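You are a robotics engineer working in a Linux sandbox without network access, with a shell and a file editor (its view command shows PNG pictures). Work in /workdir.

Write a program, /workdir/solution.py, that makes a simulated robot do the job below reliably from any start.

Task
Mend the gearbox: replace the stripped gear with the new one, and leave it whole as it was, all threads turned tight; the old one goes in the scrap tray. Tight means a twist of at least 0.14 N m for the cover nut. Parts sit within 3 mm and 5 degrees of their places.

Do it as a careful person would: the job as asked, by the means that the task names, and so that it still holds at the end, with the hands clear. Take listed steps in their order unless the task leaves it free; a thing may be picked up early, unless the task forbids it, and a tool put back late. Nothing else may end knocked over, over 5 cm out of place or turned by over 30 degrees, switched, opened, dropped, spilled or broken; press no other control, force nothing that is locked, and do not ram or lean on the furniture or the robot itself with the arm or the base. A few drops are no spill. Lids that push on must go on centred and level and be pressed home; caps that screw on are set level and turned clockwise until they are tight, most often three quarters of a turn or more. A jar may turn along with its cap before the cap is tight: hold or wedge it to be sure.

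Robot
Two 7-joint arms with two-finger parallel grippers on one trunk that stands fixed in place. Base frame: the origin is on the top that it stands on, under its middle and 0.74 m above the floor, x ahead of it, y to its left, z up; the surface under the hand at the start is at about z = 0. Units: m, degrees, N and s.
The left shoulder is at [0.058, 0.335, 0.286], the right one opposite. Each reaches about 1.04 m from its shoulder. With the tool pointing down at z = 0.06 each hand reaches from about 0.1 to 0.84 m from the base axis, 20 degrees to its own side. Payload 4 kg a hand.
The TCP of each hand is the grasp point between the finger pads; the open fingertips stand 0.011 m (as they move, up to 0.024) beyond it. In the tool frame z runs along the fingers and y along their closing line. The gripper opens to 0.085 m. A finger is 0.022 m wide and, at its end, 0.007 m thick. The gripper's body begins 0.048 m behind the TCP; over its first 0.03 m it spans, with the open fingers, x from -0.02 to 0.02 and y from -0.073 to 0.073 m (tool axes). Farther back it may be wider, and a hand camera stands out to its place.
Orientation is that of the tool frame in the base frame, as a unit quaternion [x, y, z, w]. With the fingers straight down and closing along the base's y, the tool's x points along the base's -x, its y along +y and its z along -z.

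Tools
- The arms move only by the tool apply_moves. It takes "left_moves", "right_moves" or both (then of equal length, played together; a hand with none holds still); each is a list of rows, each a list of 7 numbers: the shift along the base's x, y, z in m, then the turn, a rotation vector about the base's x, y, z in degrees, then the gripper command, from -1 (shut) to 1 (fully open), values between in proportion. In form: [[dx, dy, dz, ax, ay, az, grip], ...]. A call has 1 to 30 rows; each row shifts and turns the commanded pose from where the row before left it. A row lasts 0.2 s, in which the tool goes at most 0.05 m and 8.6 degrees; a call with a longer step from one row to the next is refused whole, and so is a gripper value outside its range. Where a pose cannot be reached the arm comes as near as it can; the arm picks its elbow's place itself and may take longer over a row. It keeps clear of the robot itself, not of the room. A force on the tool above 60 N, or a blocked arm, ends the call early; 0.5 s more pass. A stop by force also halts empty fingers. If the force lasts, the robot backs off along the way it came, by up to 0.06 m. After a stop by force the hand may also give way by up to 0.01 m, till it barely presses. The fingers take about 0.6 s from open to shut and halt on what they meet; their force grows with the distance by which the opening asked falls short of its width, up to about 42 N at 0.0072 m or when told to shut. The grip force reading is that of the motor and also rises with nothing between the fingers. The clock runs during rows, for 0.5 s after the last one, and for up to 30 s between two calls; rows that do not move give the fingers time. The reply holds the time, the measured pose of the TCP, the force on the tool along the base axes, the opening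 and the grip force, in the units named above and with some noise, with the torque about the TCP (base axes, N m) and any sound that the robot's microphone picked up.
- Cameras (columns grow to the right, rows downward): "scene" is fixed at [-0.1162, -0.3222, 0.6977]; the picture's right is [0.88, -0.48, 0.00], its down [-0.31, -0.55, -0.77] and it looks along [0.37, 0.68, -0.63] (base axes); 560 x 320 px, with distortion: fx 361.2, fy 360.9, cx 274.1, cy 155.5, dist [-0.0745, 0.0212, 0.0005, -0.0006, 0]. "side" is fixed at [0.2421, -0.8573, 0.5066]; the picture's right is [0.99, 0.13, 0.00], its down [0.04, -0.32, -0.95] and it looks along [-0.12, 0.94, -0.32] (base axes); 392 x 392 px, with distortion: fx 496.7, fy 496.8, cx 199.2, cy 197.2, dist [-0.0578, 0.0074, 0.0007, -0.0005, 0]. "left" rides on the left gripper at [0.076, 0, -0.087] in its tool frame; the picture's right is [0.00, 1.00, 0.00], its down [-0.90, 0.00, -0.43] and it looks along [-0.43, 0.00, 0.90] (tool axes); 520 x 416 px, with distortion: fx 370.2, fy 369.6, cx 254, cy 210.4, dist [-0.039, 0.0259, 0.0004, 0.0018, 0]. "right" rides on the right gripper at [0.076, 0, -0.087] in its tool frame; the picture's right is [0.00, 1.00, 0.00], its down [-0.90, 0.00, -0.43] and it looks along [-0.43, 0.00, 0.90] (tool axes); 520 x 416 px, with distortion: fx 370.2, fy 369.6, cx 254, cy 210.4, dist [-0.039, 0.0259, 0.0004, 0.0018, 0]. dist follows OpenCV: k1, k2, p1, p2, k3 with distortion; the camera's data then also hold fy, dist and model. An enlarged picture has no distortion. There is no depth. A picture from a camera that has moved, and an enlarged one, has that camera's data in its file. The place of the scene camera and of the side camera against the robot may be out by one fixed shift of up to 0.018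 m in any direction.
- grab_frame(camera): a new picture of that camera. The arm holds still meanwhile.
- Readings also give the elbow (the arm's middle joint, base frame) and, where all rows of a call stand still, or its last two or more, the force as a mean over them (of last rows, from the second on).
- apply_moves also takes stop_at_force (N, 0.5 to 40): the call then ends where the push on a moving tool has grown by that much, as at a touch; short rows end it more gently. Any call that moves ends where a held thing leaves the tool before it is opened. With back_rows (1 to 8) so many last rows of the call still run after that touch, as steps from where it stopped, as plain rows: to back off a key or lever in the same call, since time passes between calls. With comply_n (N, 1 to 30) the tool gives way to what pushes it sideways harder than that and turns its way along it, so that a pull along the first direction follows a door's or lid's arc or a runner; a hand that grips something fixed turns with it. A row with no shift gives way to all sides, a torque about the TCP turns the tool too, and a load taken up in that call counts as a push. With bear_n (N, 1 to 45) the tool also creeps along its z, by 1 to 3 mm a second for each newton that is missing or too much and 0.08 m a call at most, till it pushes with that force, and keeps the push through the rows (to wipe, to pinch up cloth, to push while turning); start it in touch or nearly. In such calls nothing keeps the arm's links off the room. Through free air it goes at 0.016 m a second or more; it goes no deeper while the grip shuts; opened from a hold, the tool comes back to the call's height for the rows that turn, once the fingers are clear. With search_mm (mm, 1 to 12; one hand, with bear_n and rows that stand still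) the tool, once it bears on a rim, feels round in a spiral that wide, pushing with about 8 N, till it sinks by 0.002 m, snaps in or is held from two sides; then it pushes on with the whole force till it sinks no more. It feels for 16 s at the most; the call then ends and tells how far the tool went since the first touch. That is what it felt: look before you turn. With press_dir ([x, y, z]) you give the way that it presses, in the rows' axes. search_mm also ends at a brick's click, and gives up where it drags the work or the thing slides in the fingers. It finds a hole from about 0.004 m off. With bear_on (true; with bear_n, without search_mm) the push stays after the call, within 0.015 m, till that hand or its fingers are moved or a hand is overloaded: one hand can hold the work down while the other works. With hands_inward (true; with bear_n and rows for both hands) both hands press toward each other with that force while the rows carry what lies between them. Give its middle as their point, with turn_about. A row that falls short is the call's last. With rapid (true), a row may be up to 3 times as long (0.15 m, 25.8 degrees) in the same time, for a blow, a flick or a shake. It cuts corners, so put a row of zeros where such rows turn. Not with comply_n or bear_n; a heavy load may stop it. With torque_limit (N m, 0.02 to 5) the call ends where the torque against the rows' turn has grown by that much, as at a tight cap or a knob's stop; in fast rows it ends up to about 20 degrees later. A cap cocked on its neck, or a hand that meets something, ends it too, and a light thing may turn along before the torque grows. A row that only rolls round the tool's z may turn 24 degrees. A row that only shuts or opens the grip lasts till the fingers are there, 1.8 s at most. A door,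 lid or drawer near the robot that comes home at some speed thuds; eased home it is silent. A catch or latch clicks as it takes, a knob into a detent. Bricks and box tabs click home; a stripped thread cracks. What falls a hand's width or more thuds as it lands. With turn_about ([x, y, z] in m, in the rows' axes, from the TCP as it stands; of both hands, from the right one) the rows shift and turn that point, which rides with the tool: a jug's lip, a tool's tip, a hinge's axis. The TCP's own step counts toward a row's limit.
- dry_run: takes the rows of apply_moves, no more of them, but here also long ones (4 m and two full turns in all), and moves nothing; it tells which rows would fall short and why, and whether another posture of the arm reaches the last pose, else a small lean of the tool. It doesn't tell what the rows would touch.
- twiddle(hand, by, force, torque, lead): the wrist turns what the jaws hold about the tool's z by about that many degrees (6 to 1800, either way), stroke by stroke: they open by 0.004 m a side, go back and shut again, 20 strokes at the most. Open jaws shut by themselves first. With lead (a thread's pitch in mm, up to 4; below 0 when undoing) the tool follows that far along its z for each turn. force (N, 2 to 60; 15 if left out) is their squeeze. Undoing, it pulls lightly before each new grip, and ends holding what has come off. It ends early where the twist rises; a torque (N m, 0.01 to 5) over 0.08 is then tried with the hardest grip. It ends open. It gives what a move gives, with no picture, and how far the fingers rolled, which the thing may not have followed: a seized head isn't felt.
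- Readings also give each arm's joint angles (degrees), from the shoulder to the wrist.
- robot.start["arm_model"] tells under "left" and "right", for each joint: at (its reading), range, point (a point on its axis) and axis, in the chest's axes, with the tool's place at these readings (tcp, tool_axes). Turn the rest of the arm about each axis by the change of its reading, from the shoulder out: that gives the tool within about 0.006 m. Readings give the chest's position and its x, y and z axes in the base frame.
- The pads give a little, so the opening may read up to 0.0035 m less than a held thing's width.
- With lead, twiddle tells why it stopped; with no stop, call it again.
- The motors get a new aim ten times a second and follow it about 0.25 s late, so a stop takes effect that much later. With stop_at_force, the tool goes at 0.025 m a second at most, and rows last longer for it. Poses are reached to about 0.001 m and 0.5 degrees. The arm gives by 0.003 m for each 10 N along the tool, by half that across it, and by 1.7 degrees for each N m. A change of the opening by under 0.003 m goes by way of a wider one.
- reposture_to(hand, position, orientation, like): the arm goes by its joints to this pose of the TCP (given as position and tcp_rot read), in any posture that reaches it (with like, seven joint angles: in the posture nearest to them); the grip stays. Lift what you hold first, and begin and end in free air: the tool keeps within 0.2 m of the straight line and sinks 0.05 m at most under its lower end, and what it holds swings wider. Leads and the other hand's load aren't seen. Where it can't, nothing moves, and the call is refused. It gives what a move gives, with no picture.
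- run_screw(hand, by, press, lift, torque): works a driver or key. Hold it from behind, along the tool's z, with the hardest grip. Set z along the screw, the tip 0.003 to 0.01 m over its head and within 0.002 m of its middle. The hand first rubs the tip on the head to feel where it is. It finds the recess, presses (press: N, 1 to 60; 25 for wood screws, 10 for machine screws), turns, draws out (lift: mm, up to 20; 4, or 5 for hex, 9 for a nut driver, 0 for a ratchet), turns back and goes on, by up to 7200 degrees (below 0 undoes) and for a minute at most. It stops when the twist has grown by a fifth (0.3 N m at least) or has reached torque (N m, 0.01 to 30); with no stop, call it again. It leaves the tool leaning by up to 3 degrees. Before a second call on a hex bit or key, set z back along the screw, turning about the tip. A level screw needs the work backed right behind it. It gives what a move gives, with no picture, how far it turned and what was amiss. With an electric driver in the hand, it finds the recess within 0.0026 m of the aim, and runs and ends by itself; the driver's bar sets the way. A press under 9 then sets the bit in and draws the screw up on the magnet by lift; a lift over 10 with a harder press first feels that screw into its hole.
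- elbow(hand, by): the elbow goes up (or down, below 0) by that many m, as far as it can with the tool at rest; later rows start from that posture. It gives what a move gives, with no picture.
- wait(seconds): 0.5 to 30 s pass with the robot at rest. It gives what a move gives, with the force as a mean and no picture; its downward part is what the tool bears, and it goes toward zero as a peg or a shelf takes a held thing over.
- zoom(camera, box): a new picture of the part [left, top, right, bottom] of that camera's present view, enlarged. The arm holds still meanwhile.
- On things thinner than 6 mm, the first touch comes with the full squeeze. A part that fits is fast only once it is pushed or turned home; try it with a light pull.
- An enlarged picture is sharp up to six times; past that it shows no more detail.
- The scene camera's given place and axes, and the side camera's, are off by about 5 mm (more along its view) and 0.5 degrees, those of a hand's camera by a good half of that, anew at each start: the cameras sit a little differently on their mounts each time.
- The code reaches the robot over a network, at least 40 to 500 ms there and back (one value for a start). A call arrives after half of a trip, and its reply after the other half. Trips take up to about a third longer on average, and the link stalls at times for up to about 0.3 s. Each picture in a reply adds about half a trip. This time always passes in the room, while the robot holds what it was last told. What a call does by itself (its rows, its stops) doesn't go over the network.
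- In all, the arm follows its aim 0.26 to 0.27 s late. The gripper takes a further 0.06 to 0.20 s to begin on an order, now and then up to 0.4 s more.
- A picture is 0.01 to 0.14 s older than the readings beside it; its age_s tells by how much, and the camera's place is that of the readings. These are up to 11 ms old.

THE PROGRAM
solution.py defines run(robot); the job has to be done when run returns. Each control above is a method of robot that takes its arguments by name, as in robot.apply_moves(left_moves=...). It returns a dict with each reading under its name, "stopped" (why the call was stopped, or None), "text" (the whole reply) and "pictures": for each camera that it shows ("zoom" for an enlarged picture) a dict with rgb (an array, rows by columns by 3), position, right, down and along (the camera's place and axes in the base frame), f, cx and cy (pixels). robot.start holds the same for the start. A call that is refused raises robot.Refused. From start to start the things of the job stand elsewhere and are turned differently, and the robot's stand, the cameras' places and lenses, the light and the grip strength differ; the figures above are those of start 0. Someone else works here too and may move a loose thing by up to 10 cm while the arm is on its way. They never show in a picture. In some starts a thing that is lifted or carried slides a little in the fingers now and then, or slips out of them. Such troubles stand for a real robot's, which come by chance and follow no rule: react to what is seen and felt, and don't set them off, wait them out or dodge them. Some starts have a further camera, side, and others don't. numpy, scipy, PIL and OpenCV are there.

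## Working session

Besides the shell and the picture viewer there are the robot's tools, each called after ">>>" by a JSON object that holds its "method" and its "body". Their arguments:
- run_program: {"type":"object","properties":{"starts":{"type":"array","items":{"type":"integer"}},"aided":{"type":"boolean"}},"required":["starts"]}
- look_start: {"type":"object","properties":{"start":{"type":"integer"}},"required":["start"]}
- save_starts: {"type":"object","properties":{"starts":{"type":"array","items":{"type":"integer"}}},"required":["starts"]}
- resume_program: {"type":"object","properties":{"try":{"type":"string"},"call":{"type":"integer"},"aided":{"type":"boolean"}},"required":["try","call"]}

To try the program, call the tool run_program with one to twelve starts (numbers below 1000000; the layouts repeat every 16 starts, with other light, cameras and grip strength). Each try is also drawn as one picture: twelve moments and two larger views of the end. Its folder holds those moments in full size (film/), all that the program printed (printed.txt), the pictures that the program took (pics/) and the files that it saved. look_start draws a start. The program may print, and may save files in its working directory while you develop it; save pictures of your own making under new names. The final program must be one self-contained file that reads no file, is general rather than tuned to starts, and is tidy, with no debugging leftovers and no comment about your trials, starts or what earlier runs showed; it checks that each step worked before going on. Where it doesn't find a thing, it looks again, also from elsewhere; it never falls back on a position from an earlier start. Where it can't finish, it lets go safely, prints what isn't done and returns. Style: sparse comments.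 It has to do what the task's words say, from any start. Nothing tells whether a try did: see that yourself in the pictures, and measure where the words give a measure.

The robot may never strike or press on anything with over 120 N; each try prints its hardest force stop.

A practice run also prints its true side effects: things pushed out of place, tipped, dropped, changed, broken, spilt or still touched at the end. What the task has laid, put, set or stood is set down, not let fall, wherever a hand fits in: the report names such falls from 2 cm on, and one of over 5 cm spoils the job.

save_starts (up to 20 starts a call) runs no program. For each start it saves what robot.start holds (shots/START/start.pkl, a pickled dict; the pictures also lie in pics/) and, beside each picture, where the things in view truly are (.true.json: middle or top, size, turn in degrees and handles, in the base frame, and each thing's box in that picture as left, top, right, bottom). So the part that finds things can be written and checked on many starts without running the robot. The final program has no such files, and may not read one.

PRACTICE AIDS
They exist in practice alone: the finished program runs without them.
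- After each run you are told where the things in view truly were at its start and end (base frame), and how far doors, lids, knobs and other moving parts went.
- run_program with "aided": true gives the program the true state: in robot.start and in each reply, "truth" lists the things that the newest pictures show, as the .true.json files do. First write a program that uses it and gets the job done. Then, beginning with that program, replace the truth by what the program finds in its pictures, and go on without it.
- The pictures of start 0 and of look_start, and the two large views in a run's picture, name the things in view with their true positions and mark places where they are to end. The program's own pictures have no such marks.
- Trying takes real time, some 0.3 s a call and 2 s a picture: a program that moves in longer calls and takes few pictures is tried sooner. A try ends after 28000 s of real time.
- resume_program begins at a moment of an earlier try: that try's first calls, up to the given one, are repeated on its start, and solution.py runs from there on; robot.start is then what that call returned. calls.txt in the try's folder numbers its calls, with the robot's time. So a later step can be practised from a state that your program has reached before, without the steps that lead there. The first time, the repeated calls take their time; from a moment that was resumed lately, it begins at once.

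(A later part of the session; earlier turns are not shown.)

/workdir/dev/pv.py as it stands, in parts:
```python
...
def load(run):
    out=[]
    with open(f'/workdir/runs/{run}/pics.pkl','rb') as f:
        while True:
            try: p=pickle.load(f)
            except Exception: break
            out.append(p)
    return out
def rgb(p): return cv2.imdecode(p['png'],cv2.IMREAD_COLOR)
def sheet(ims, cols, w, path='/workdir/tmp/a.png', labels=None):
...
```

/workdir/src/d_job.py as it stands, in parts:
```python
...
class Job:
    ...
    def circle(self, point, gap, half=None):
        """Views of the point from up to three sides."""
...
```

```bash
cd /workdir; sed -n 470,900p src/d_job.py
```

```text
            arm.play([arm.row()] * 5, comply_n=1)
        arm.shift((top - by - arm.pose[2]) * UP, 0.003, stop_at_force=3)
        arm.grip(self.hold.opening)
        self.lose_load("sticks")

    # Putting down

    @property
    def slant(self):
        """The hand's lean that holds the load upright."""
        return bearing(self.grasp.R[0, 2], -self.grasp.R[2, 2])

    def hold_pose(self, point, yaw, tilt=0.0):
        """The pose that puts the load at the point; the cover is kept square to the yaw."""
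        angles = [yaw, wrap(self.slant + tilt), 0.0]
        if self.load is COVER:
            angles[0] -= wrap(Frame(R=attitude(0, self.slant) @ self.grasp.R).heading, 180)
        pose = np.r_[point - attitude(*angles) @ self.grasp.p, angles]
        return pose + RISE * max(0.0, 0.0008 - Frame.of_hand(pose)(hand_points(self.hold.width))[:, 2].min())

    def ways_to(self, point):
        now = self.arm.pose[3]
        if self.load is COVER:
            yaws = np.arange(-720, 361, 360) + self.box.heading + 180 * (self.grasp.R[1, 1] < 0)
        else:
            yaws = np.arange(-720, 361, 15) + self.box.heading
        return [(point, yaw, 0) for yaw in sorted(yaws[(yaws > -292) & (yaws < 80)], key=lambda yaw: abs(yaw - now) + abs(yaw + 240) / 2)]

    def free_spots(self):
        """Ways to set the load down on the bench, upright if it can be and else as it would lie."""
        part, ground = self.load, self.terrain()
        for other, frame in self.places.items():
            if other is TRAY:
                ground.add(ground.inside(frame, TRAY_SIZE), TRAY_RIM)
            elif other is not part and other in (NEW_GEAR, NUT):
                ground.add(ground.within(frame(other.middle), other.radius + 0.008), 0.05)
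        for point in self.failed_spots:
            ground.add(ground.within(point, 0.035), 0.05)
        grid = block((0.0, 0.34), (-0.14, 0.48), (0, 0), 0.01)
        for rest in part.rests:
            options, tried = [], []
            for tilt in {rest, -rest}:
                if strain(wrap(self.slant + tilt)) > 1.15:
                    continue
                for yaw in range(-270, -89 if abs(self.slant) < 30 else 61, 15 if part is COVER else 30):
                    R = attitude(yaw, self.slant + tilt) @ self.grasp.R
                    origin = -(part.corners @ R.T)[:, 2].min() * UP if rest else np.zeros(3)
                    hand = Frame.of_hand(self.hold_pose(origin, yaw, tilt))
                    thing = (hand * self.grasp)(part.points)
                    near = grid[ground.gap(grid[:, None] + thing, 0.008) > -0.002]
                    points = np.vstack([hand(hand_points(self.hold.opening + 0.01)), thing]) + 0.003 * UP
                    room = sum(ground.gap(near[:, None] + points, margin) > 0 for margin in (0.006, 0.012, 0.018, 0.024))
                    cost = np.linalg.norm(near - self.box.p, axis=1) - 0.03 * room + abs(yaw - self.arm.pose[3]) * 0.0003
                    cost += 2 * np.maximum(0, 0.2 - np.linalg.norm(near[:, :2] - self.arm.left_base, axis=1))
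                    cost += 4 * np.maximum(0, 0.06 - near[:, 0])
                    if rest:
                        cost += 0.15 * self.regrip_blocks(ground, hand * self.grasp, near)
                    options += [(c, yaw, tilt, *spot) for c, spot in zip(cost[room > 0], near[room > 0] + origin)]
            for _, yaw, tilt, *point in sorted(options):
                if all(distance(point, other) > 0.03 or abs(yaw - other_yaw) > 30 for other, other_yaw in tried):
                    tried.append((point, yaw))
                    yield np.array(point), yaw, tilt
                    if len(tried) > 20:
                        break

    def regrip_blocks(self, ground, frame, spots):
        """For a load laid on its side at each of the spots: in how many ways the grip that stands it up is hindered."""
        hold, stem = self.load.holds[0], bearing(frame.R[1, 2], frame.R[0, 2])
        blocks = np.zeros(len(spots))
        for yaw, lean in ((stem, 55), (stem + 180, -35)):
            pose = self.grip_pose(frame, hold, (yaw, lean, 0)) + 0.01 * RISE
            hand = Frame.of_hand(pose)
            blocks += ((ground.gap(spots[:, None] + hand(hand_points(hold.opening)), 0.008) < 0)
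                       | (np.linalg.norm(spots + hand(self.arm.wrist) - self.arm.shoulder, axis=1) > self.arm.span))
        return blocks

    def bring(self, ways, above):
        """Carries the load over the first of the places that can be reached, and checks how it sits in the fingers."""
        ground = self.terrain()
        fingers = np.vstack([hand_points(self.hold.opening), hand_points(self.hold.width)])
        for way in ways:
            pose = self.hold_pose(*way)
            hover = pose + above * RISE
            hover += RISE * np.clip(0.006 - ground.gap(Frame.of_hand(hover)(self.body()), 0.004), 0, 0.04)
            if self.admits(ground, pose, fingers) and self.go(hover, [pose], ground):
                self.check_grasp()
                return way
        raise NoWay(f"there is no way to put the {self.load.name} down")

    def lower(self, way, entry):
        """Lowers the load till it rests, letting it find its guide; true if it got all the way down."""
        arm, goal = self.arm, self.hold_pose(*way)
        mouth = goal + (entry + 0.003) * RISE

        def short():
            self.check_load()
            return arm.pose[2] - goal[2]

        if arm.follow([mouth], 0.005, stop_at_force=4):
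            arm.settle(mouth, 0.0004)
            arm.shift(-(short() + 0.003) * UP, 0.002, stop_at_force=3)
        if entry:
            arm.play([arm.row()] * 12, bear_n=5, comply_n=1.5, press_dir=[0, 0, -1])
            if 0.002 < short() < entry + 0.002:
                note('SEARCH', 1000 * short())
                arm.play([arm.row()] * 2, bear_n=8, search_mm=4, press_dir=[0, 0, -1])
        note('short', 1000 * short())
        return abs(short()) < (0.002 if entry else 0.0035)

    def release(self, seated=False):
        part, arm = self.load, self.arm
        frame = self.box * Frame(part.seat) if seated else arm.frame * self.grasp
        arm.grip(self.hold.opening)
        self.load = None
        self.register(part, frame)
        arm.shift(0.03 * UP)
        if self.look(part):
            self.review(part)

    def set_down(self):
        part = self.load
        note('== set down', part.name)
        way = self.bring(self.free_spots(), 0.05)
        if not self.lower(way, 0):
            self.arm.shift(0.03 * UP)
            before = self.grasp
            self.check_grasp()
            if distance(before.p, self.grasp.p) < 0.002 or not self.lower(way, 0):
                self.failed_spots.append(way[0])
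                raise Trouble(f"the {part.name} does not come down to the bench")
        self.release()
        if way[2]:
            self.failed_spots.append(way[0])
            self.miss(part)

    def let_go(self):
        """Puts the load down by feel alone."""
        arm, part = self.arm, self.load
        arm.shift(max(0.0, 0.17 - arm.pose[2]) * UP, 0.005, stop_at_force=10)
        with suppress(Trouble):
            poses = (self.hold_pose(*way) for way in self.free_spots())
            any(self.go(np.r_[pose[:2], 0.17, pose[3:]], [pose]) for pose in poses)
        if self.load is not None:
            arm.shift(-arm.pose[2] * UP, 0.005, stop_at_force=3)
            self.load, self.places[part] = None, arm.frame * self.grasp
            self.miss(part)
        arm.grip(self.hold.opening)
        arm.shift(0.05 * UP, 0.005, stop_at_force=10)

    def put_in(self, host, offset, entry):
        """Puts the load in the tray or in the parked cover, wherever that is by now."""
        note('== put in', host.name)
        for _ in range(4):
            point = self.places[host](offset)
            self.make_room(point)
            way = self.bring(self.ways_to(point), 0.045)
            if not self.look(host):
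                raise Trouble(f"the {host.name} is not where it was")
            way = (self.places[host](offset), *way[1:])
            if distance(point, way[0]) < 0.005:
                self.arm.follow([self.hold_pose(*way) + 0.03 * RISE], 0.01)
                if self.lower(way, entry):
                    return self.release()
                self.draw(0.02)
        raise NoWay(f"the {self.load.name} does not go into the {host.name}")

    def seat(self):
        """Puts the load in its place in the gearbox, and keeps hold of it."""
        part, arm = self.load, self.arm
        note('== seat', part.name)
        point = self.box([*part.seat[:2], STUD_TOP - part.entry] if part is NUT else part.seat)
        self.make_room(self.box(NUT.seat))
        for _ in range(3):
            way = self.bring(self.ways_to(point), 0.016 if part is NUT else 0.045)
            if part is COVER:
                top = self.places[SPINDLE](0.059 * UP) - self.box(SPINDLE.seat)
                over_spindle = self.hold_pose(point + top * [1, 1, 0] + 0.036 * UP, way[1])
                arm.follow([over_spindle])
                arm.settle(over_spindle)
                arm.shift(-0.012 * UP, 0.002, stop_at_force=3)
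            if self.lower(way, part.entry):
                return way
            self.draw(max(0.005, self.hold_pose(*way)[2] + 0.04 - arm.pose[2]))
        if part is not NEW_GEAR:
            self.done.discard(ORDER[ORDER.index(part) - 1])
        raise Trouble(f"the {part.name} does not go home")

    # The nut

    def nut_pose(self, foot, yaw):
        """The fingers stay well above the cover, lest they drag it round."""
        return self.grip_pose(Frame([*self.box(NUT.seat)[:2], foot + 0.002]), NUT.holds[0], (yaw, 0, 0), -NUT_OFFSET)

    def reach_nut(self, foot):
        """Brings the open fingers round the nut on its stud; gives the yaws between which they can turn it."""
        arm, self.hold = self.arm, NUT.holds[0]
        self.make_room(self.box(NUT.seat))
        arm.grip(self.hold.opening)
        if distance(arm.frame.p, self.nut_pose(foot, arm.pose[3])[:3]) > 0.006:
            if not any(self.go(self.nut_pose(foot + 0.026, yaw), [self.nut_pose(foot, yaw)]) for yaw in (-210, -180, -240, -135)):
                raise NoWay("the nut is out of reach")
            pose = self.nut_pose(foot, arm.pose[3])
            arm.settle(pose + 0.026 * RISE, 0.001)
            if not arm.follow([pose], 0.005, stop_at_force=4):
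                self.miss(NUT)
                raise Trouble("the fingers met something beside the nut")
        now = arm.pose[3]
        low, high = (next((yaw for yaw in yaws if arm.reaches([self.nut_pose(foot, at) for at in np.linspace(now, yaw, 6)])), now)
                     for yaws in (range(-285, int(now), 15), range(max(-90, int(now)), int(now), -15)))
        if high - low < 45:
            raise NoWay("there is no room to turn the nut")
        note('span', low, high)
        return low, min(high, low + 192)

    def regrip_nut(self, foot, yaw):
        """The open fingers turn back above the gear's stem, which stands close by."""
        arm, goal, above = self.arm, self.nut_pose(foot, yaw), self.nut_pose(foot + 0.007, self.arm.pose[3])
        arm.set_opening(self.hold.opening)
        arm.play([arm.row(), arm.row(above[:3] - arm.frame.p), *arm.stroke(yaw - arm.pose[3], 0), arm.row(-0.007 * UP)])
        arm.settle(goal, 0.0009)
        arm.grip(0.0)
        if abs(arm.width - self.hold.width) > 0.003:
            arm.grip(self.hold.opening)
            self.miss(NUT)
            raise Trouble("no hold on the nut")

    def unscrew(self):
        note('== unscrew')
        arm, foot, turned = self.arm, self.places[NUT].p[2], 0.0
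        self.done.discard(NUT)
        low, high = self.reach_nut(foot)
        while turned < 3600:
            self.regrip_nut(foot, low)
            start = arm.pose[3]
            arm.play(arm.stroke(high - start, (high - start) / 360 * PITCH, 12 if turned else 8))
            angle = max(arm.pose[3] - start, 10)
            turned, foot = turned + angle, min(foot + angle / 360 * PITCH, STUD_TOP - NUT.entry)
            self.places[NUT] = self.box * Frame([*NUT.seat[:2], foot])
            gripped = arm.frame
            arm.shift(0.006 * UP, 0.001, stop_at_force=4)
            if arm.pose[2] > gripped.p[2] + 0.004 or arm.width < self.hold.width - 0.004:
                note('turned', turned)
                self.take_hold(NUT, arm.frame * gripped.inverse() * self.places[NUT])
                return self.draw(0.008)
        raise Trouble("the nut does not come off")

    def run_down(self, low, high):
        """Screws the nut on till it meets the cover."""
        arm, foot, turned, jams = self.arm, self.places[NUT].p[2], 0.0, 0
        while turned < 3600 and jams < 3:
            self.regrip_nut(foot, high)
            start = arm.pose[3]
            if turned < 350 and foot > NUT.seat[2] + 0.004:
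                arm.play(arm.stroke(low - start, 0, 8), bear_n=4, comply_n=2)
            else:
                arm.play(arm.stroke(low - start, (low - start) / 360 * PITCH), torque_limit=0.08)
            angle = max(start - arm.pose[3], 10)
            turned, foot = turned + angle, max(foot - angle / 360 * PITCH, NUT.seat[2])
            self.places[NUT] = self.box * Frame([*NUT.seat[:2], foot])
            if arm.stopped:
                if self.nut_gap() < 0.002:
                    return True
                jams += 1
        return False

    def nut_gap(self):
        TR.tag = 'gap nut'
        seat = self.box * Frame(NUT.seat)
        views = self.sight.close_up(NUT, seat, 0.015)
        fits = [align(NUT.shape, seat * Frame(gap * UP), views, [0.0002, 0.0002, 0.004, 0, 0, 0], Sight.FINE[1:])
                for gap in (0, 0.003, 0.006)]
        frame, score = max(fits, key=lambda fit: fit[1])
        note('nut gap', 1000 * (frame.p[2] - seat.p[2]), '%.2f' % score, ERR(NUT, frame))
        return frame.p[2] - seat.p[2] if score > 0.4 else math.inf

    def tighten(self):
        note('== tighten')
        arm = self.arm
        low, high = self.reach_nut(self.places[NUT].p[2])
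        if not self.run_down(low, high):
            self.unscrew()
            self.park(NUT)
            self.miss(NUT)
            raise Trouble("the nut does not run down its thread")
        # A weak grip slips on the knurl and takes more strokes to draw the nut tight.
        note('== slip')
        strokes, firm = int(np.clip(round(12 - arm.reply["right_grasp_force"] / 4), 2, 9)), 0
        for _ in range(strokes):
            self.regrip_nut(NUT.seat[2], min(high, (low + high) / 2 + 30))
            arm.play(arm.stroke(-min(60, high - low), 0, 2), torque_limit=0.25)
            firm += arm.stopped
            note('twist', arm.reply["right_moment"][2])
            if firm == 2:
                break
        arm.grip(self.hold.opening)
        arm.shift(0.045 * UP)
        arm.grip(0.085)

    def check_closed(self):
        if not any(self.go((*self.box.p[:2], 0.13, yaw, 0, 0)) for yaw in (-270, -225, -180)):
            raise NoWay("the gearbox cannot be looked at")
        if not self.look(COVER) or not self.is_seated(COVER):
            self.done.discard(COVER)
            raise Trouble("the cover has shifted under the nut")
        if self.nut_gap() > 0.0025:
            self.miss(NUT)
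            raise Trouble("the nut is not down on the cover")

    # The course of the job

    def take(self, part):
        if self.load not in (None, part):
            self.park(self.load)
        if self.load is None:
            if part is NUT and self.is_seated(NUT):
                self.unscrew()
            else:
                self.pick(part)

    def park(self, part):
        self.take(part)
        try:
            if part is SPINDLE and COVER in self.parked and self.places[COVER].tilt < 3:
                self.put_in(COVER, (NUT.seat[0], 0, 0.001), SPINDLE.entry)
        except NoWay:
            pass
        if self.load is not None:
            self.set_down()
        self.parked.add(part)

    def install(self, part):
        if part is not NUT or self.load is not None or not self.is_seated(NUT):
            self.take(part)
            if abs(self.slant) > 27:
                return self.park(part)
            try:
                if part is OLD_GEAR:
                    return self.put_in(TRAY, TRAY_FLOOR * UP, 0)
                way = self.seat()
            except NoWay:
                self.park(part)
                raise
            if part is not NUT:
                return self.release(seated=True)
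            self.load, self.places[NUT] = None, Frame(way[0])
        self.tighten()
        self.check_closed()
        self.done.add(NUT)

    def step(self):
        if TRAY not in self.places and TRAY not in self.missing:
            return self.survey()
        if self.missing:
            return self.find(self.missing[0])
        wanted = next(part for part in ORDER if part not in self.done)
        stray = wanted is OLD_GEAR and (np.abs(self.box.inverse()(self.places[OLD_GEAR].p)[:2]) > np.divide(HOUSING_SIZE, 2)).any()
        for part in reversed(ORDER[max(ORDER.index(wanted) + 1, 2):]):
            if part not in self.parked and not stray:
                return self.park(part)
        self.install(wanted)
        if wanted is NUT and self.upset:
            self.upset = False
            self.missing += [TRAY, OLD_GEAR]

    def back_off(self, trouble):
        """After a failed step: up and away, with whatever is still in the fingers."""
        arm = self.arm
        self.upset |= OLD_GEAR in self.done and distance(arm.frame.p[:2], self.places[TRAY].p[:2]) < 0.12
        if self.load is None and arm.width > 0.004:
            arm.grip(max(arm.width + 0.008, 0.0425 * (arm.command + 1)))
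        if arm.pose[2] < 0.14:
            arm.shift(0.035 * UP, 0.005, stop_at_force=10)
        if self.load is not None and arm.width > self.hold.width - 0.004 and not self.check_grasp():
            self.let_go()
        if isinstance(trouble, NoWay):
            if distance(arm.frame.p[:2], arm.left_base) < 0.18:
                arm.left_away(arm.frame.p)
            with suppress(Trouble):
                self.retreat()

    def work(self):
        troubles = 0
        for _ in range(60):
            if len(self.done) == len(ORDER) and not self.missing:
                return
            try:
                self.check_load()
                self.step()
            except Trouble as trouble:
                print(f"{trouble}.".capitalize()); note('TROUBLE', trouble)
                self.back_off(trouble)
                troubles += 1
                if troubles > 14:
                    break
        raise Stuck("too much has gone wrong")

    def leave(self):
        """Sets down what is still held and takes the hand clear."""
        for _ in range(3):
            try:
                self.check_load()
                if self.load is not None:
                    self.set_down()
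            except Trouble as trouble:
                self.back_off(trouble)
        if self.load is not None:
            self.let_go()
        self.arm.shift(max(0.0, 0.22 - self.arm.pose[2]) * UP, 0.02)
        self.arm.grip(0.085)


def run(robot):
    job = Job(robot)
    try:
        job.work()
        print("The gearbox is mended.")
    except (Stuck, robot.Refused) as reason:
        print(f"Not finished: {reason}. Not in place: {', '.join(part.name for part in ORDER if part not in job.done)}.")
    job.leave()
```

```bash
cd /workdir; cat dev/trace.py dev/trace2.py dev/x2.py dev/x4.py; cat dev/lg.sh dev/pv.py dev/last.py dev/st.py; grep "^#" runs/040_start48/log.txt | cut -c1-220 | tail -60
```

```text
import pickle, time, traceback
NAMES = {'cover nut': 'nut', 'gear cover': 'cover', 'clutch spindle': 'spindle', 'stripped gear': 'stripped gear', 'new gear': 'new gear', 'scrap tray': 'tray'}
class Traced:
    def __init__(self, robot):
        self._r = robot; self.start = robot.start; self.Refused = robot.Refused; self.truth = {}; self.n = 0
        self.f = open('log.txt', 'w'); self.pf = open('pics.pkl', 'wb'); self.shown = {}; self.tag = ''; self.last = robot.start
        self._upd(robot.start)
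    def _upd(self, r):
        t = r.get('truth') or []
        for x in (t['things'] if isinstance(t, dict) else t):
            if 'centre' in x: self.truth[NAMES.get(x['name'], x['name'])] = x
    def note(self, *a):
        self.f.write('# ' + ' '.join(str(np.round(x, 4).tolist()) if isinstance(x, (np.ndarray, float)) else str(x) for x in a) + '\n'); self.f.flush()
    def __getattr__(self, name):
        fn = getattr(self._r, name)
        def call(**k):
            self.n += 1
            try: r = fn(**k)
            except self.Refused as e:
                self.f.write('%d %s REFUSED %s\n' % (self.n, name, str(e)[:200])); raise
            self._upd(r)
            if name == 'dry_run':
                self.f.write('%d dry %s\n' % (self.n, 'no %d: ' % len(k['right_moves']) + r['text'].replace('\n', ' | ')[:300] if 'fall short' in r['text'] else 'ok')); return r
            if name in ('grab_frame', 'zoom'):
                p = dict(r['pictures']['zoom' if name == 'zoom' else k['camera']]); p['png'] = cv2.imencode('.png', p.pop('rgb'))[1]
                p.update(n=self.n, tag=self.tag, cam=k['camera'], truth=dict(self.truth), tcp=self.last['right_position'], quat=self.last['right_tcp_rot'], w=self.last['right_grip_width'])
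                pickle.dump(p, self.pf); self.pf.flush(); self.f.write('%d pic %s\n' % (self.n, self.tag)); return r
            self.last = r
            R = Rotation.from_quat(r['right_tcp_rot']).as_matrix(); g = r['right_joint angles'][6] - 100
            ch = ''
            for n_, x in self.truth.items():
                v = (x['centre'], x['yaw'], x['tilt'])
                if self.shown.get(n_) != v:
                    self.shown[n_] = v; ch += ' %s%s y%.0f t%.0f' % (n_[:5], [round(c * 1000) for c in x['centre']], x['yaw'], x['tilt'])
            extra = ' | '.join(x for x in r['text'].split('\n') if x.strip() and not x.startswith(('left_', 'right_', 'chest', 'time_s', 'truth', 'right joints', 'left joints')))
            self.f.write('%d %s t%.1f [%.1f %.1f %.1f] y%.1f l%.1f F%s M%s w%.1f g%.0f %s%s %s\n' % (self.n, name[:3] + (str(len(k['right_moves'])) if 'right_moves' in k else ''), r['time_s'], *[c * 1000 for c in r['right_position']],
                g + wrap(math.degrees(math.atan2(-R[0, 1], R[1, 1])) - g), math.degrees(math.atan2(R[2, 0], -R[2, 2])), r['right_contact_force'], r['right_moment'], r['right_grip_width'] * 1000, r['right_grasp_force'],
                ','.join('%s=%s' % (a[:4], b) for a, b in k.items() if a not in ('right_moves', 'hand', 'position', 'orientation', 'like')), ch, extra[:260])); self.f.flush()
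            return r
        return call

_run = run
def run(robot):
    global TR
    TR = Traced(robot); t0 = time.time()
    try: _run(TR)
    except Exception:
        TR.note(traceback.format_exc()); print(traceback.format_exc()[-900:])
    print('sim %.0f s, real %.0f s, %d calls' % (TR.last['time_s'], time.time() - t0, TR.n))
def note(*a): TR.note(*a)


def ERR(part, frame):
    x = TR.truth.get(NAMES.get(part.name, part.name))
    if x is None: return 'at %s t%.0f h%.1f' % (np.round(1000 * frame(part.middle), 1).tolist(), frame.tilt, frame.heading)
    h = part.corners[:, 2].max()
    return 'err %s t%.0f/%.0f' % (np.round(1000 * (frame([0, 0, h / 2]) - x['centre']), 1).tolist(), frame.tilt, x['tilt'])

_bring = Job.bring
DROPS = dict(p=0.2, most=1, parts=None)
def bring(self, ways, above):
    if not hasattr(self, 'rng'):
        self.rng = np.random.default_rng(int(1e4 * sum(TR.start['right_position']) + 1e4 * TR.start['left_position'][1])); self.drops = 0
    part = self.load
    if self.drops >= DROPS['most'] or self.rng.random() > DROPS['p'] or (DROPS['parts'] and part.name not in DROPS['parts']):
        return _bring(self, ways, above)
    self.drops += 1
    go, share = self.go, self.rng.uniform(0.0, 1.15)
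    follow = self.arm.follow
    def cut(poses, step=0.03, **k):
        rows = self.arm.rows_through(poses, step)
        self.arm.follow = follow
        self.arm.play(rows[:max(1, int(share * len(rows)))])
        self.arm.grip(self.hold.width + 0.006); self.arm.wait(0.5); self.arm.grip(0.0)
        note('DROP', part.name, 'share %.2f' % share, self.arm.pose); print('drop', part.name)
        return False
    self.arm.follow = cut
    try: return _bring(self, ways, above)
    finally: self.arm.follow = follow
Job.bring = bring

_pick = Job.pick
def pick(self, part):
    if part is NEW_GEAR and not getattr(self, 'toppled', False):
        self.toppled = True; arm = self.arm
        rng = np.random.default_rng(int(1e4 * TR.start['right_position'][0] + 1e5 * TR.start['left_position'][0]) + 7)
        home = self.places[part]; _pick(self, part); ground = self.terrain()
        for k in range(200):
            a = rng.uniform(0, 6.28); xy = home.p + rng.uniform(0.03, 0.1) * np.array([np.cos(a), np.sin(a), 0])
            if ground.under(xy, 0.026) > 0 or xy[0] < 0.02: continue
            lean = 80 if rng.random() < 0.7 and k < 150 else 30; yaw = rng.uniform(-290, 70)
            pose = np.r_[xy + [0, 0, 0.05], yaw, lean, 0]
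            pose[2] += max(0, 0.008 - ground.gap(Frame.of_hand(pose)(self.body()), 0.006))
            if pose[2] < 0.075 and self.go(pose): break
        arm.grip(0.04); arm.wait(1); self.load = None; self.places[part] = home; self.parked.add(part)
        note('TOPPLED', arm.pose); arm.shift(0.06 * UP); self.retreat(); arm.wait(3)
    return _pick(self, part)
Job.pick = pick
#!/bin/bash
# lg.sh run from to : compact log
awk -v a=$2 -v b=$3 '{ if ($1+0>0) n=$1+0; if (n>=a && n<=b) print }' /workdir/runs/$1/log.txt | sed -E 's/right hand out of reach, approached as far as the arm can/OOR/; s/stopped in row ([0-9]+) \(right hand\): /S\1 /; s/the force on the tool changed by as much as was asked/force/; s/; the commanded pose.*//; s/right hand would fall short: row [0-9, ]+//; s/stops so far: [0-9]+//; s/the arm would meet //; s/; (no clear|another) posture.*//; s/ \(1 is at the shoulder\)//' | awk '{ if ($2=="dry") { d++; if (d<=2) print } else { if (d>2) print "  ..." d " dry"; d=0; print } }' | cut -c1-${4:-190}
import sys, pickle, glob, cv2, numpy as np
def load(run):
    out=[]
    with open(f'/workdir/runs/{run}/pics.pkl','rb') as f:
        while True:
            try: p=pickle.load(f)
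            except Exception: break
            out.append(p)
    return out
def rgb(p): return cv2.imdecode(p['png'],cv2.IMREAD_COLOR)
def sheet(ims, cols, w, path='/workdir/tmp/a.png', labels=None):
    h=int(w*0.8); rows=(len(ims)+cols-1)//cols
    S=np.zeros((rows*h,cols*w,3),np.uint8)
    for i,im in enumerate(ims):
        if im.ndim==2: im=np.dstack([im]*3)
        s=min(w/im.shape[1],h/im.shape[0]); im=cv2.resize(im,None,fx=s,fy=s,interpolation=cv2.INTER_AREA)[:h,:w]
        im=np.ascontiguousarray(im)
        if labels: cv2.putText(im,str(labels[i]),(3,13),0,0.42,(255,255,0),1)
        S[i//cols*h:i//cols*h+im.shape[0], i%cols*w:i%cols*w+im.shape[1]]=im
    cv2.imwrite(path,S[...,::-1])
if __name__=='__main__':
    cols,w=int(sys.argv[1]),int(sys.argv[2]); ims=[];lab=[]
    for d in sorted(glob.glob('/workdir/runs/'+sys.argv[3])):
        run=d.split('/')[-1]
        for p in load(run):
            if len(sys.argv)==4 or any(a==str(p['n']) or (not a.isdigit() and p['tag'].startswith(a)) for a in sys.argv[4:]):
                ims.append(rgb(p)); lab.append(f"{run[4:].replace('start','s')} {p['n']} {p['tag']}")
    sheet(ims,cols,w,labels=lab); print(len(ims))
import sys; sys.path.insert(0,'/workdir/dev')
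from pv import *
ims=[];lab=[]
for d in sorted(glob.glob('/workdir/runs/'+sys.argv[1])):
    run=d.split('/')[-1]; ps=[p for p in load(run) if p['tag'].startswith('inspect')]
    for p in ps[-2:]: ims.append(rgb(p)); lab.append(f"{run[4:].replace('start','s')} {p['n']} {p['tag']}")
sheet(ims,6,300,labels=lab)
exec(open('/workdir/dev/t11.py').read().rsplit("\nif __name__",1)[0])
PARTS={p.name:p for p in ORDER+(TRAY,)}
def state(run,name,upto=10**9):
    """Job state at the last inspection of the named part."""
    job,tr=job_for(run); pics=[p for p in load(run) if p['n']<=upto]; s=job.sight; part=PARTS[name]
    ins=[p for p in pics if p['tag']=='inspect '+name]; grp=ins[-3:]; tr=grp[-1]['truth']
    for p in pics:
        if p['tag'].startswith(('around','tour')): job.bare|=s.bare_bench(s.views([shot(p)]))
    job.places={TRAY:job.places[TRAY]}
    for q in ORDER:
        x=tr[NAMES.get(q.name,q.name)]; h=q.corners[:,2].max()
        if q is not part and x['tilt']<8: job.register(q,Frame.upright(np.array(x['centre'])-h/2*UP,x['yaw']+180))
    views=s.views([shot(p) for p in grp]); point=np.array(tr[name]['centre'])
    spots=block(*zip(point[:2]-0.05,point[:2]+0.05),(max(0.004,point[2]-0.035),point[2]+0.035),0.004)
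    found=s.search(part,views,spots,3,False); best=max(found[0],s.resting(part,views,found[0][0],0),key=lambda f:f[1])
    TR.truth=tr; print(run,name,round(best[1],2),ERR(part,best[0]),np.round(best[0](part.middle),3))
    job.register(part,best[0])
    return dict(run=run,part=name,bare=job.bare,box=(job.box.p,job.box.R),places={k.name:(v.p,v.R) for k,v in job.places.items()})
def job_of(st):
    n=int(st['run'].split('start')[1])%16
    class R: start=pickle.load(open('/workdir/shots/%d/start.pkl'%n,'rb'))
    job=Job(R); job.bare=st['bare'].copy(); job.box=Frame(*st['box']); job.places={PARTS[k]:Frame(*v) for k,v in st['places'].items()}
    job.arm.reply=dict(R.start); job.arm.reply['right_tcp_rot']=Rotation.from_matrix(attitude(-240)).as_quat(); job.arm.reply['right_joint angles']=[0]*6+[-140]
    job.arm.reply['right_position']=[0.19,0.12,0.14]; job.arm.reply['right_grip_width']=0.03
    job.arm.reaches=lambda poses: all(job.arm.may_reach(p) for p in poses[1:])
    def go(goal,then=(),ground=None): return job.route(ground or job.terrain(),np.array(goal,float),then) is not None
    def grip(w): job.arm.reply['right_grip_width']=w
    job.go=go; job.arm.grip=grip
    return job
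if __name__=='__main__':
    out=[state('runs/035_start%d'%n,name) for n,name in ((16,'stripped gear'),(21,'stripped gear'),(27,'nut'),(29,'spindle'),(31,'cover'),(36,'nut'),(41,'cover'))]
    pickle.dump(out,open('tmp/states.pkl','wb'))
# look spindle 0.65 err [-0.1, -0.9, -0.5] t0/0
# held spindle 0.63 err [0.4, -1.1, -0.5] t0/0 change [0.6, -0.0, -0.0]
# == put in cover
# held spindle 0.71 err [-0.0, -0.3, -0.8] t1/0 change [0.0, 0.1, 0.4]
# look cover 0.68 err [0.3, -1.0, -0.0] t0/0
# short -0.3261
# look spindle 0.67 err [-0.3, -0.2, -1.5] t0/0
# == pick stripped gear
# look stripped gear 0.69 err [-0.2, -0.7, -0.0] t0/0
# held stripped gear 0.66 err [-0.4, -0.7, -0.0] t0/1 change [-0.2, 0.1, 0.0]
# == put in scrap tray
# held stripped gear 0.71 err [-0.0, -1.1, 0.7] t0/1 change [0.0, 0.2, -1.3]
# look scrap tray 0.86 err [0.2, -0.4, -0.5] t0/0
# short 1.0396
# look stripped gear 0.67 err [0.0, -0.9, -0.0] t0/0
# == pick new gear
# look new gear 0.63 err [-0.3, -0.9, -0.0] t0/0
# held new gear 0.62 err [-0.1, -1.0, -0.0] t0/1 change [0.2, -0.0, 0.0]
# TOPPLED [0.2392, 0.3614, 0.0544, -47.5074, 29.9018, -0.0151]
# == pick new gear
# look new gear 0.09 err [18.1, 64.9, 10.0] t0/112
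# TROUBLE the new gear is not where it was
# == find new gear
# guesses [('0.50 0.51', 'err [-0.4, -1.2, 1.8] t108/112'), ('0.25 0.41', 'err [-152.9, -37.2, 12.6] t62/112'), ('0.24 0.42', 'err [-156.4, -38.1, 7.0] t61/112'), ('0.24 0.40', 'err [-151.5, -34.6, 16.2] t162/112')]
# rest area 0.0
# inspect new gear [('0.70', 'err [-0.7, -0.2, 0.4] t113/112'), ('0.26', 'err [60.3, -0.4, 4.5] t144/112'), ('0.00', 'err [51.6, -0.2, -4.4] t162/112')]
# == pick new gear
# look new gear 0.63 err [-0.6, -0.6, 0.4] t113/112
# held new gear 0.40 err [0.6, -0.5, 0.5] t113/112 change [0.1, 0.0, -0.0]
# == set down new gear
# held new gear 0.52 err [0.4, -0.4, 0.2] t111/111 change [-0.0, -0.1, 0.3]
# short -0.232
# look new gear 0.69 err [0.1, -0.3, 0.4] t112/112
# == find new gear
# guesses [('0.23 0.51', 'err [-74.7, 89.5, 41.6] t31/112'), ('0.20 0.49', 'err [58.0, -6.6, 6.4] t118/112'), ('0.17 0.50', 'err [63.7, -13.8, 8.4] t108/112'), ('0.13 0.50', 'err [58.8, 60.7, 21.9] t59/112')]
# rest area 0.0
# inspect new gear [('0.28', 'err [-72.9, 95.0, 60.7] t37/112'), ('0.26', 'err [-71.3, 88.7, 29.2] t170/112'), ('0.22', 'err [-78.0, 92.0, 42.7] t73/112')]
# rest area 70.673
# rest area 0.0
# inspect new gear [('0.27', 'err [70.0, -23.9, 6.7] t37/112'), ('0.21', 'err [72.7, -28.1, 2.1] t110/112'), ('0.22', 'err [89.2, -17.5, 47.6] t121/112')]
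# guesses [('0.19 0.56', 'err [-76.2, 92.4, 35.1] t96/112'), ('0.16 0.55', 'err [66.3, -16.0, 6.2] t111/112'), ('0.13 0.54', 'err [58.5, 70.5, 32.7] t66/112'), ('0.12 0.55', 'err [59.0, 56.7, 18.7] t82/112')]
# rest area 189.8836
# rest area 0.0
# inspect new gear [('0.28', 'err [-73.1, 95.8, 60.7] t37/112'), ('0.25', 'err [-76.1, 92.3, 39.3] t52/112'), ('0.22', 'err [-77.8, 91.9, 42.8] t77/112')]
# rest area 21.8959
# rest area 0.0
# inspect new gear [('0.26', 'err [73.5, -36.1, 0.5] t112/112'), ('0.22', 'err [71.4, -23.9, 2.7] t112/112'), ('0.19', 'err [80.4, -22.7, 41.0] t143/112')]
# guesses [('0.16 0.51', 'err [-74.3, 88.9, 36.5] t66/112'), ('0.16 0.50', 'err [72.2, -178.9, 10.0] t51/112'), ('0.15 0.52', 'err [64.3, -13.4, -2.7] t98/112'), ('0.15 0.50', 'err [-152.5, 169.9, 2.0] t55/112')]
# rest area 560.8362
# rest area 0.0
# inspect new gear [('0.26', 'err [-72.6, 95.5, 60.7] t37/112'), ('0.22', 'err [-78.1, 92.5, 43.6] t86/112'), ('0.22', 'err [-78.2, 92.6, 43.3] t87/112')]
# rest area 169.509
# rest area 0.0
# inspect new gear [('0.28', 'err [66.7, -175.2, 8.7] t87/112'), ('0.28', 'err [66.6, -175.2, 8.7] t87/112'), ('0.20', 'err [87.8, -181.4, 33.2] t115/112')]
# guesses [('0.18 0.57', 'err [-77.8, 92.6, 34.5] t91/112'), ('0.16 0.54', 'err [66.0, -15.6, 5.9] t112/112'), ('0.12 0.54', 'err [59.5, 61.8, 22.1] t90/112'), ('0.11 0.53', 'err [59.7, 80.2, -4.5] t114/112')]
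# rest area 66.6317
# rest area 0.0
# inspect new gear [('0.26', 'err [-73.2, 90.8, 60.7] t37/112'), ('0.22', 'err [-78.1, 92.0, 42.5] t81/112'), ('0.22', 'err [-78.4, 92.0, 41.3] t84/112')]
# rest area 0.0
# inspect new gear [('0.24', 'err [88.3, -12.4, 46.7] t37/112'), ('0.21', 'err [67.0, -20.5, 11.9] t117/112'), ('0.18', 'err [66.5, -24.0, 9.3] t141/112')]
```

```bash
cd /workdir; dev/lg.sh 040_start48 200 420 170 | grep -v "dry" | awk '/== set down new/{f=1} f' | head -40; python3 dev/pv.py 5 380 '040_start48' around tour
```

```text
# == set down new gear
251 app15 t429.5 [238.7 111.8 83.2] y-270.2 l5.9 F[-0.3, -0.2, -0.4] M[-0.05, -0.02, 0.0] w11.2 g21  new g[239, 127, 69] y-63 t112 
252 app2 t430.5 [241.4 113.0 77.7] y-270.2 l5.9 F[-0.3, -0.2, -0.7] M[0.02, 0.01, -0.01] w11.2 g21 stop=4 new g[241, 128, 64] y-63 t111 
253 pic held new gear
# held new gear 0.52 err [0.4, -0.4, 0.2] t111/111 change [-0.0, -0.1, 0.3]
254 app10 t433.5 [240.5 114.0 29.6] y-269.8 l4.9 F[0.0, -0.3, -1.0] M[0.02, 0.02, -0.02] w11.2 g20 stop=4 new g[240, 129, 16] y-64 t112 
255 app1 t434.4 [240.0 113.2 31.2] y-269.8 l4.9 F[0.7, 0.1, 0.1] M[-0.01, -0.01, -0.04] w11.2 g21  new g[240, 129, 18] y-64 t113 
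256 app4 t435.9 [240.0 113.7 27.6] y-269.8 l4.9 F[-0.3, -0.6, 0.7] M[0.04, -0.01, -0.01] w11.2 g20 stop=3 new g[240, 129, 14] y-64 t112 S4 force
# short -0.232
257 app1 t436.9 [239.9 113.7 27.5] y-269.8 l4.9 F[-0.8, 0.0, 0.2] M[0.0, 0.0, 0.02] w22.2 g0  new g[240, 129, 14] y-62 t112 
258 app3 t438.2 [238.8 113.4 58.7] y-269.8 l4.9 F[0.3, 0.2, 0.8] M[0.03, 0.0, -0.02] w22.2 g0  
259 pic look new gear
# look new gear 0.69 err [0.1, -0.3, 0.4] t112/112
# == find new gear
260 app1 t439.8 [239.5 113.3 58.3] y-269.8 l4.9 F[0.0, 0.0, 1.4] M[0.01, 0.05, 0.03] w85.2 g0  
262 app7 t442.2 [240.3 179.3 211.2] y-269.8 l0.2 F[1.0, 0.3, -0.5] M[-0.01, 0.04, 0.01] w85.2 g0  forme[125, -192, 20] y-90 t0 
263 pic around new gear
265 app13 t445.8 [211.6 152.3 207.7] y-180.0 l-0.1 F[0.1, -1.0, -0.6] M[-0.03, 0.0, -0.01] w85.2 g0  forme[37, -192, 20] y-92 t0 
266 pic around new gear
268 app13 t449.4 [239.0 121.0 210.8] y-90.2 l0.2 F[-0.7, 0.0, 0.0] M[0.01, 0.02, 0.04] w85.2 g0  
269 pic around new gear
# guesses [('0.23 0.51', 'err [-74.7, 89.5, 41.6] t31/112'), ('0.20 0.49', 'err [58.0, -6.6, 6.4] t118/112'), ('0.17 0.50', 'err [63.7, -13.8, 8.4] t108/112'), ('0.13 0.5
270 rep t455.6 [239.1 121.0 210.7] y-90.3 l0.1 F[-0.5, 0.3, -0.3] M[-0.01, 0.01, 0.02] w85.2 g0  
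272 app5 t457.7 [165.5 189.3 155.3] y-89.8 l-0.2 F[-0.4, 1.0, 0.2] M[-0.01, -0.03, 0.03] w85.2 g0  
273 pic inspect new gear
274 pic inspect new gear
275 wai t460.6 [165.8 188.8 155.7] y-89.8 l0.1 F[-0.6, 0.1, 0.1] M[0.03, 0.01, -0.01] w85.2 g0 seco=2 
276 pic inspect new gear
# rest area 0.0
278 app2 t462.3 [166.0 187.5 155.7] y-89.8 l0.1 F[0.0, 0.0, -0.2] M[0.03, -0.02, 0.0] w85.2 g0  
279 pic inspect new gear
281 app13 t465.9 [195.2 220.1 155.1] y0.1 l-0.1 F[1.4, 0.2, 1.0] M[0.01, 0.0, -0.01] w85.2 g0  forme[125, -192, 20] y-90 t0 
282 pic inspect new gear
284 app24 t471.6 [133.8 216.8 155.6] y-180.5 l-0.2 F[-0.5, 0.5, 0.7] M[-0.01, 0.0, -0.01] w85.2 g0  forme[37, -192, 20] y-92 t0 
285 pic inspect new gear
# inspect new gear [('0.28', 'err [-72.9, 95.0, 60.7] t37/112'), ('0.26', 'err [-71.3, 88.7, 29.2] t170/112'), ('0.22', 'err [-78.0, 92.0, 42.7] t73/112')]
287 app7 t480.7 [268.4 122.7 120.5] y-179.5 l-0.1 F[-0.1, 0.1, 0.6] M[0.0, 0.01, -0.01] w85.2 g0  
288 pic inspect new gear
289 pic inspect new gear
290 wai t483.7 [268.6 122.7 120.6] y-179.5 l0.0 F[-0.1, -0.2, -0.4] M[0.01, -0.01, 0.01] w85.2 g0 seco=2 
21
```

View /workdir/tmp/a.png

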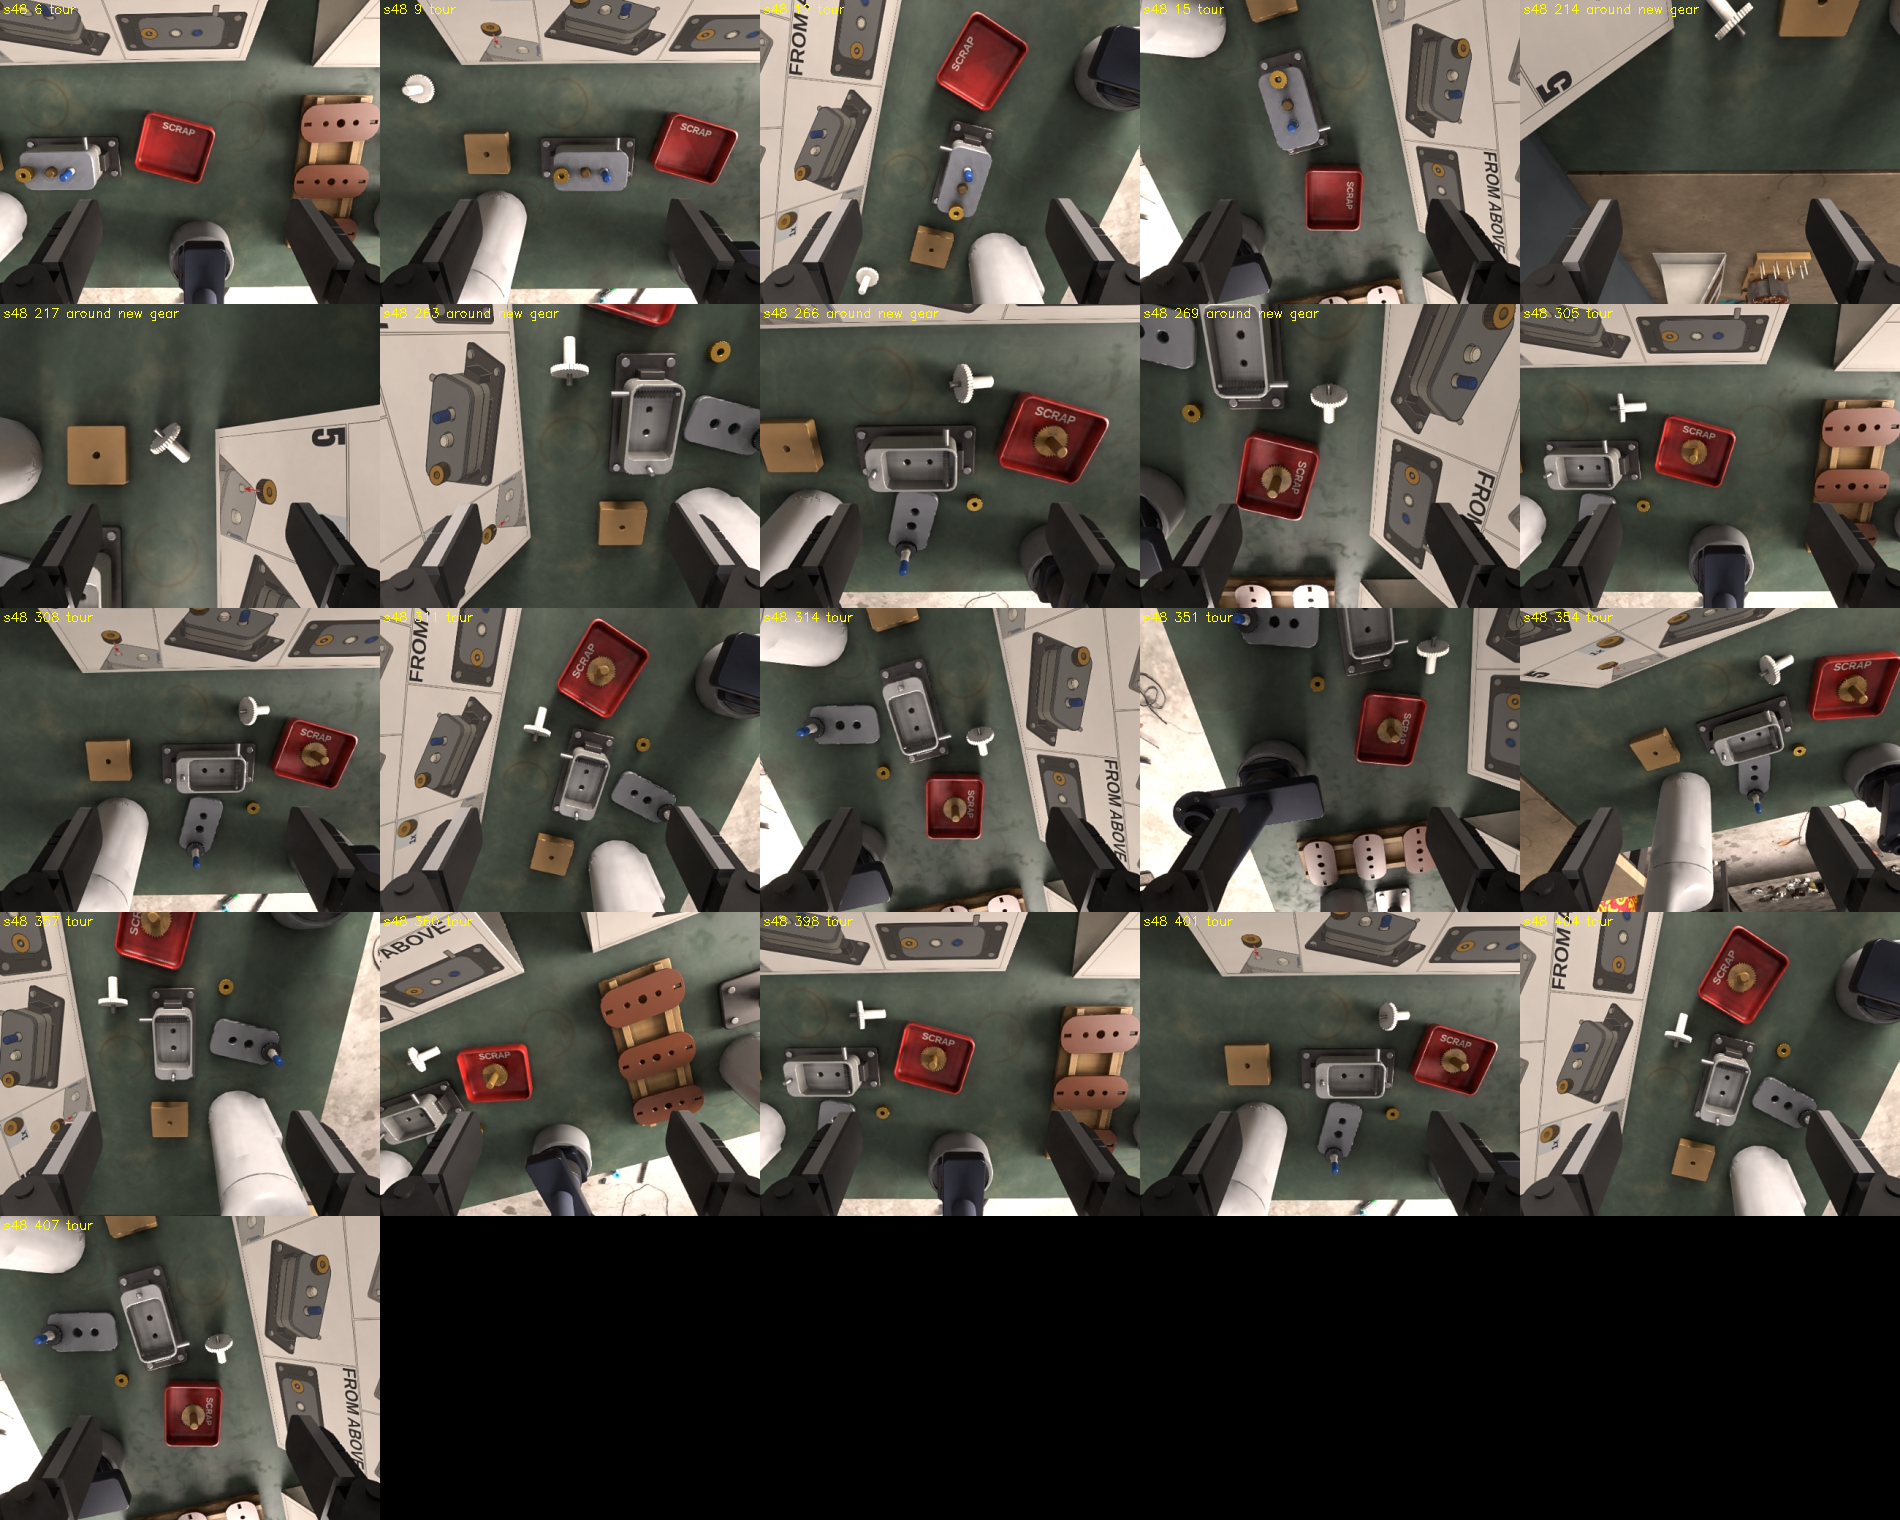

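```bash
cd /workdir; for n in 43 44 45 47 50 52; do echo "--- $n"; grep -n "TOPPLED" runs/040_start$n/log.txt; grep -o "new g\[[^]]*\] y[-0-9]* t[0-9]*" runs/040_start$n/log.txt | tail -7 | tr '\n' ';'; echo; done; python3 - <<'E'
import sys; sys.path.insert(0,'/workdir/dev')
from pv import *
ims=[];lab=[]
for n in (43,44,45,47,50,52):
    ps=[p for p in load('040_start%d'%n) if p['tag'].startswith('tour')]
    for p in ps[-16:]:
        x=p['truth']['new gear']['centre']
        cam=np.array([p['right'],p['down'],p['along']]); l=cam@(np.array(ps[-1]['truth']['new gear']['centre'])-p['position']); u=l[:2]/l[2]*p['f']+[p['cx'],p['cy']]
        if 0<u[0]<520 and 0<u[1]<416:
            im=rgb(p).copy(); cv2.circle(im,(int(u[0]),int(u[1])),30,(255,0,255),1); ims.append(im); lab.append('s%d %d'%(n,p['n']))
sheet(ims[:30],6,310,labels=lab); print(len(ims))
E
```

```text
--- 43
300:# TOPPLED [0.0373, 0.1007, 0.0562, 21.0243, 29.8481, 0.1229]
new g[-27, 81, 20] y31 t37;new g[-34, 80, 20] y31 t37;new g[-40, 78, 20] y31 t37;new g[-45, 77, 20] y31 t37;new g[-54, 75, 20] y31 t37;new g[-65, 72, 20] y31 t37;new g[-78, 69, 20] y30 t37;
--- 44
335:# TOPPLED [0.2044, 0.4066, 0.053, -93.5403, 29.6873, -0.0681]
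new g[202, 554, 20] y-135 t37;new g[202, 557, 20] y-135 t37;new g[202, 561, 20] y-135 t37;new g[202, 565, 20] y-135 t37;new g[202, 567, 20] y-135 t37;new g[201, 577, 20] y-135 t37;new g[200, 577, 20] y-134 t37;
--- 45
416:# TOPPLED [0.243, 0.0704, 0.0729, -198.6189, 80.1537, -0.1342]
new g[284, -81, 20] y150 t37;new g[288, -99, 20] y150 t37;new g[289, -104, 20] y150 t37;new g[290, -109, 20] y150 t37;new g[292, -117, 20] y150 t37;new g[295, -128, 20] y150 t37;new g[295, -129, 20] y150 t37;
--- 47
236:# TOPPLED [0.0291, 0.2097, 0.0557, -94.7974, 30.0219, -0.056]
new g[31, 250, 20] y-171 t37;new g[31, 261, 20] y-171 t37;new g[32, 269, 20] y-171 t37;new g[32, 275, 20] y-171 t37;new g[32, 283, 20] y-171 t37;new g[32, 288, 20] y-171 t37;new g[33, 294, 20] y-171 t37;
--- 50
new g[254, 486, 20] y66 t37;new g[254, 491, 20] y66 t37;new g[256, 530, 20] y66 t37;new g[257, 541, 20] y66 t37;new g[257, 554, 20] y66 t37;new g[258, 573, 20] y66 t37;new g[257, 577, 20] y69 t37;
--- 52
381:# TOPPLED [0.025, 0.1682, 0.0545, -85.4778, 30.1955, -0.0445]
new g[-47, 532, 20] y157 t37;new g[-50, 544, 20] y157 t37;new g[-51, 548, 20] y157 t37;new g[-51, 551, 20] y157 t37;new g[-52, 556, 20] y157 t37;new g[-54, 565, 20] y157 t37;new g[-58, 577, 20] y158 t37;
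37
```

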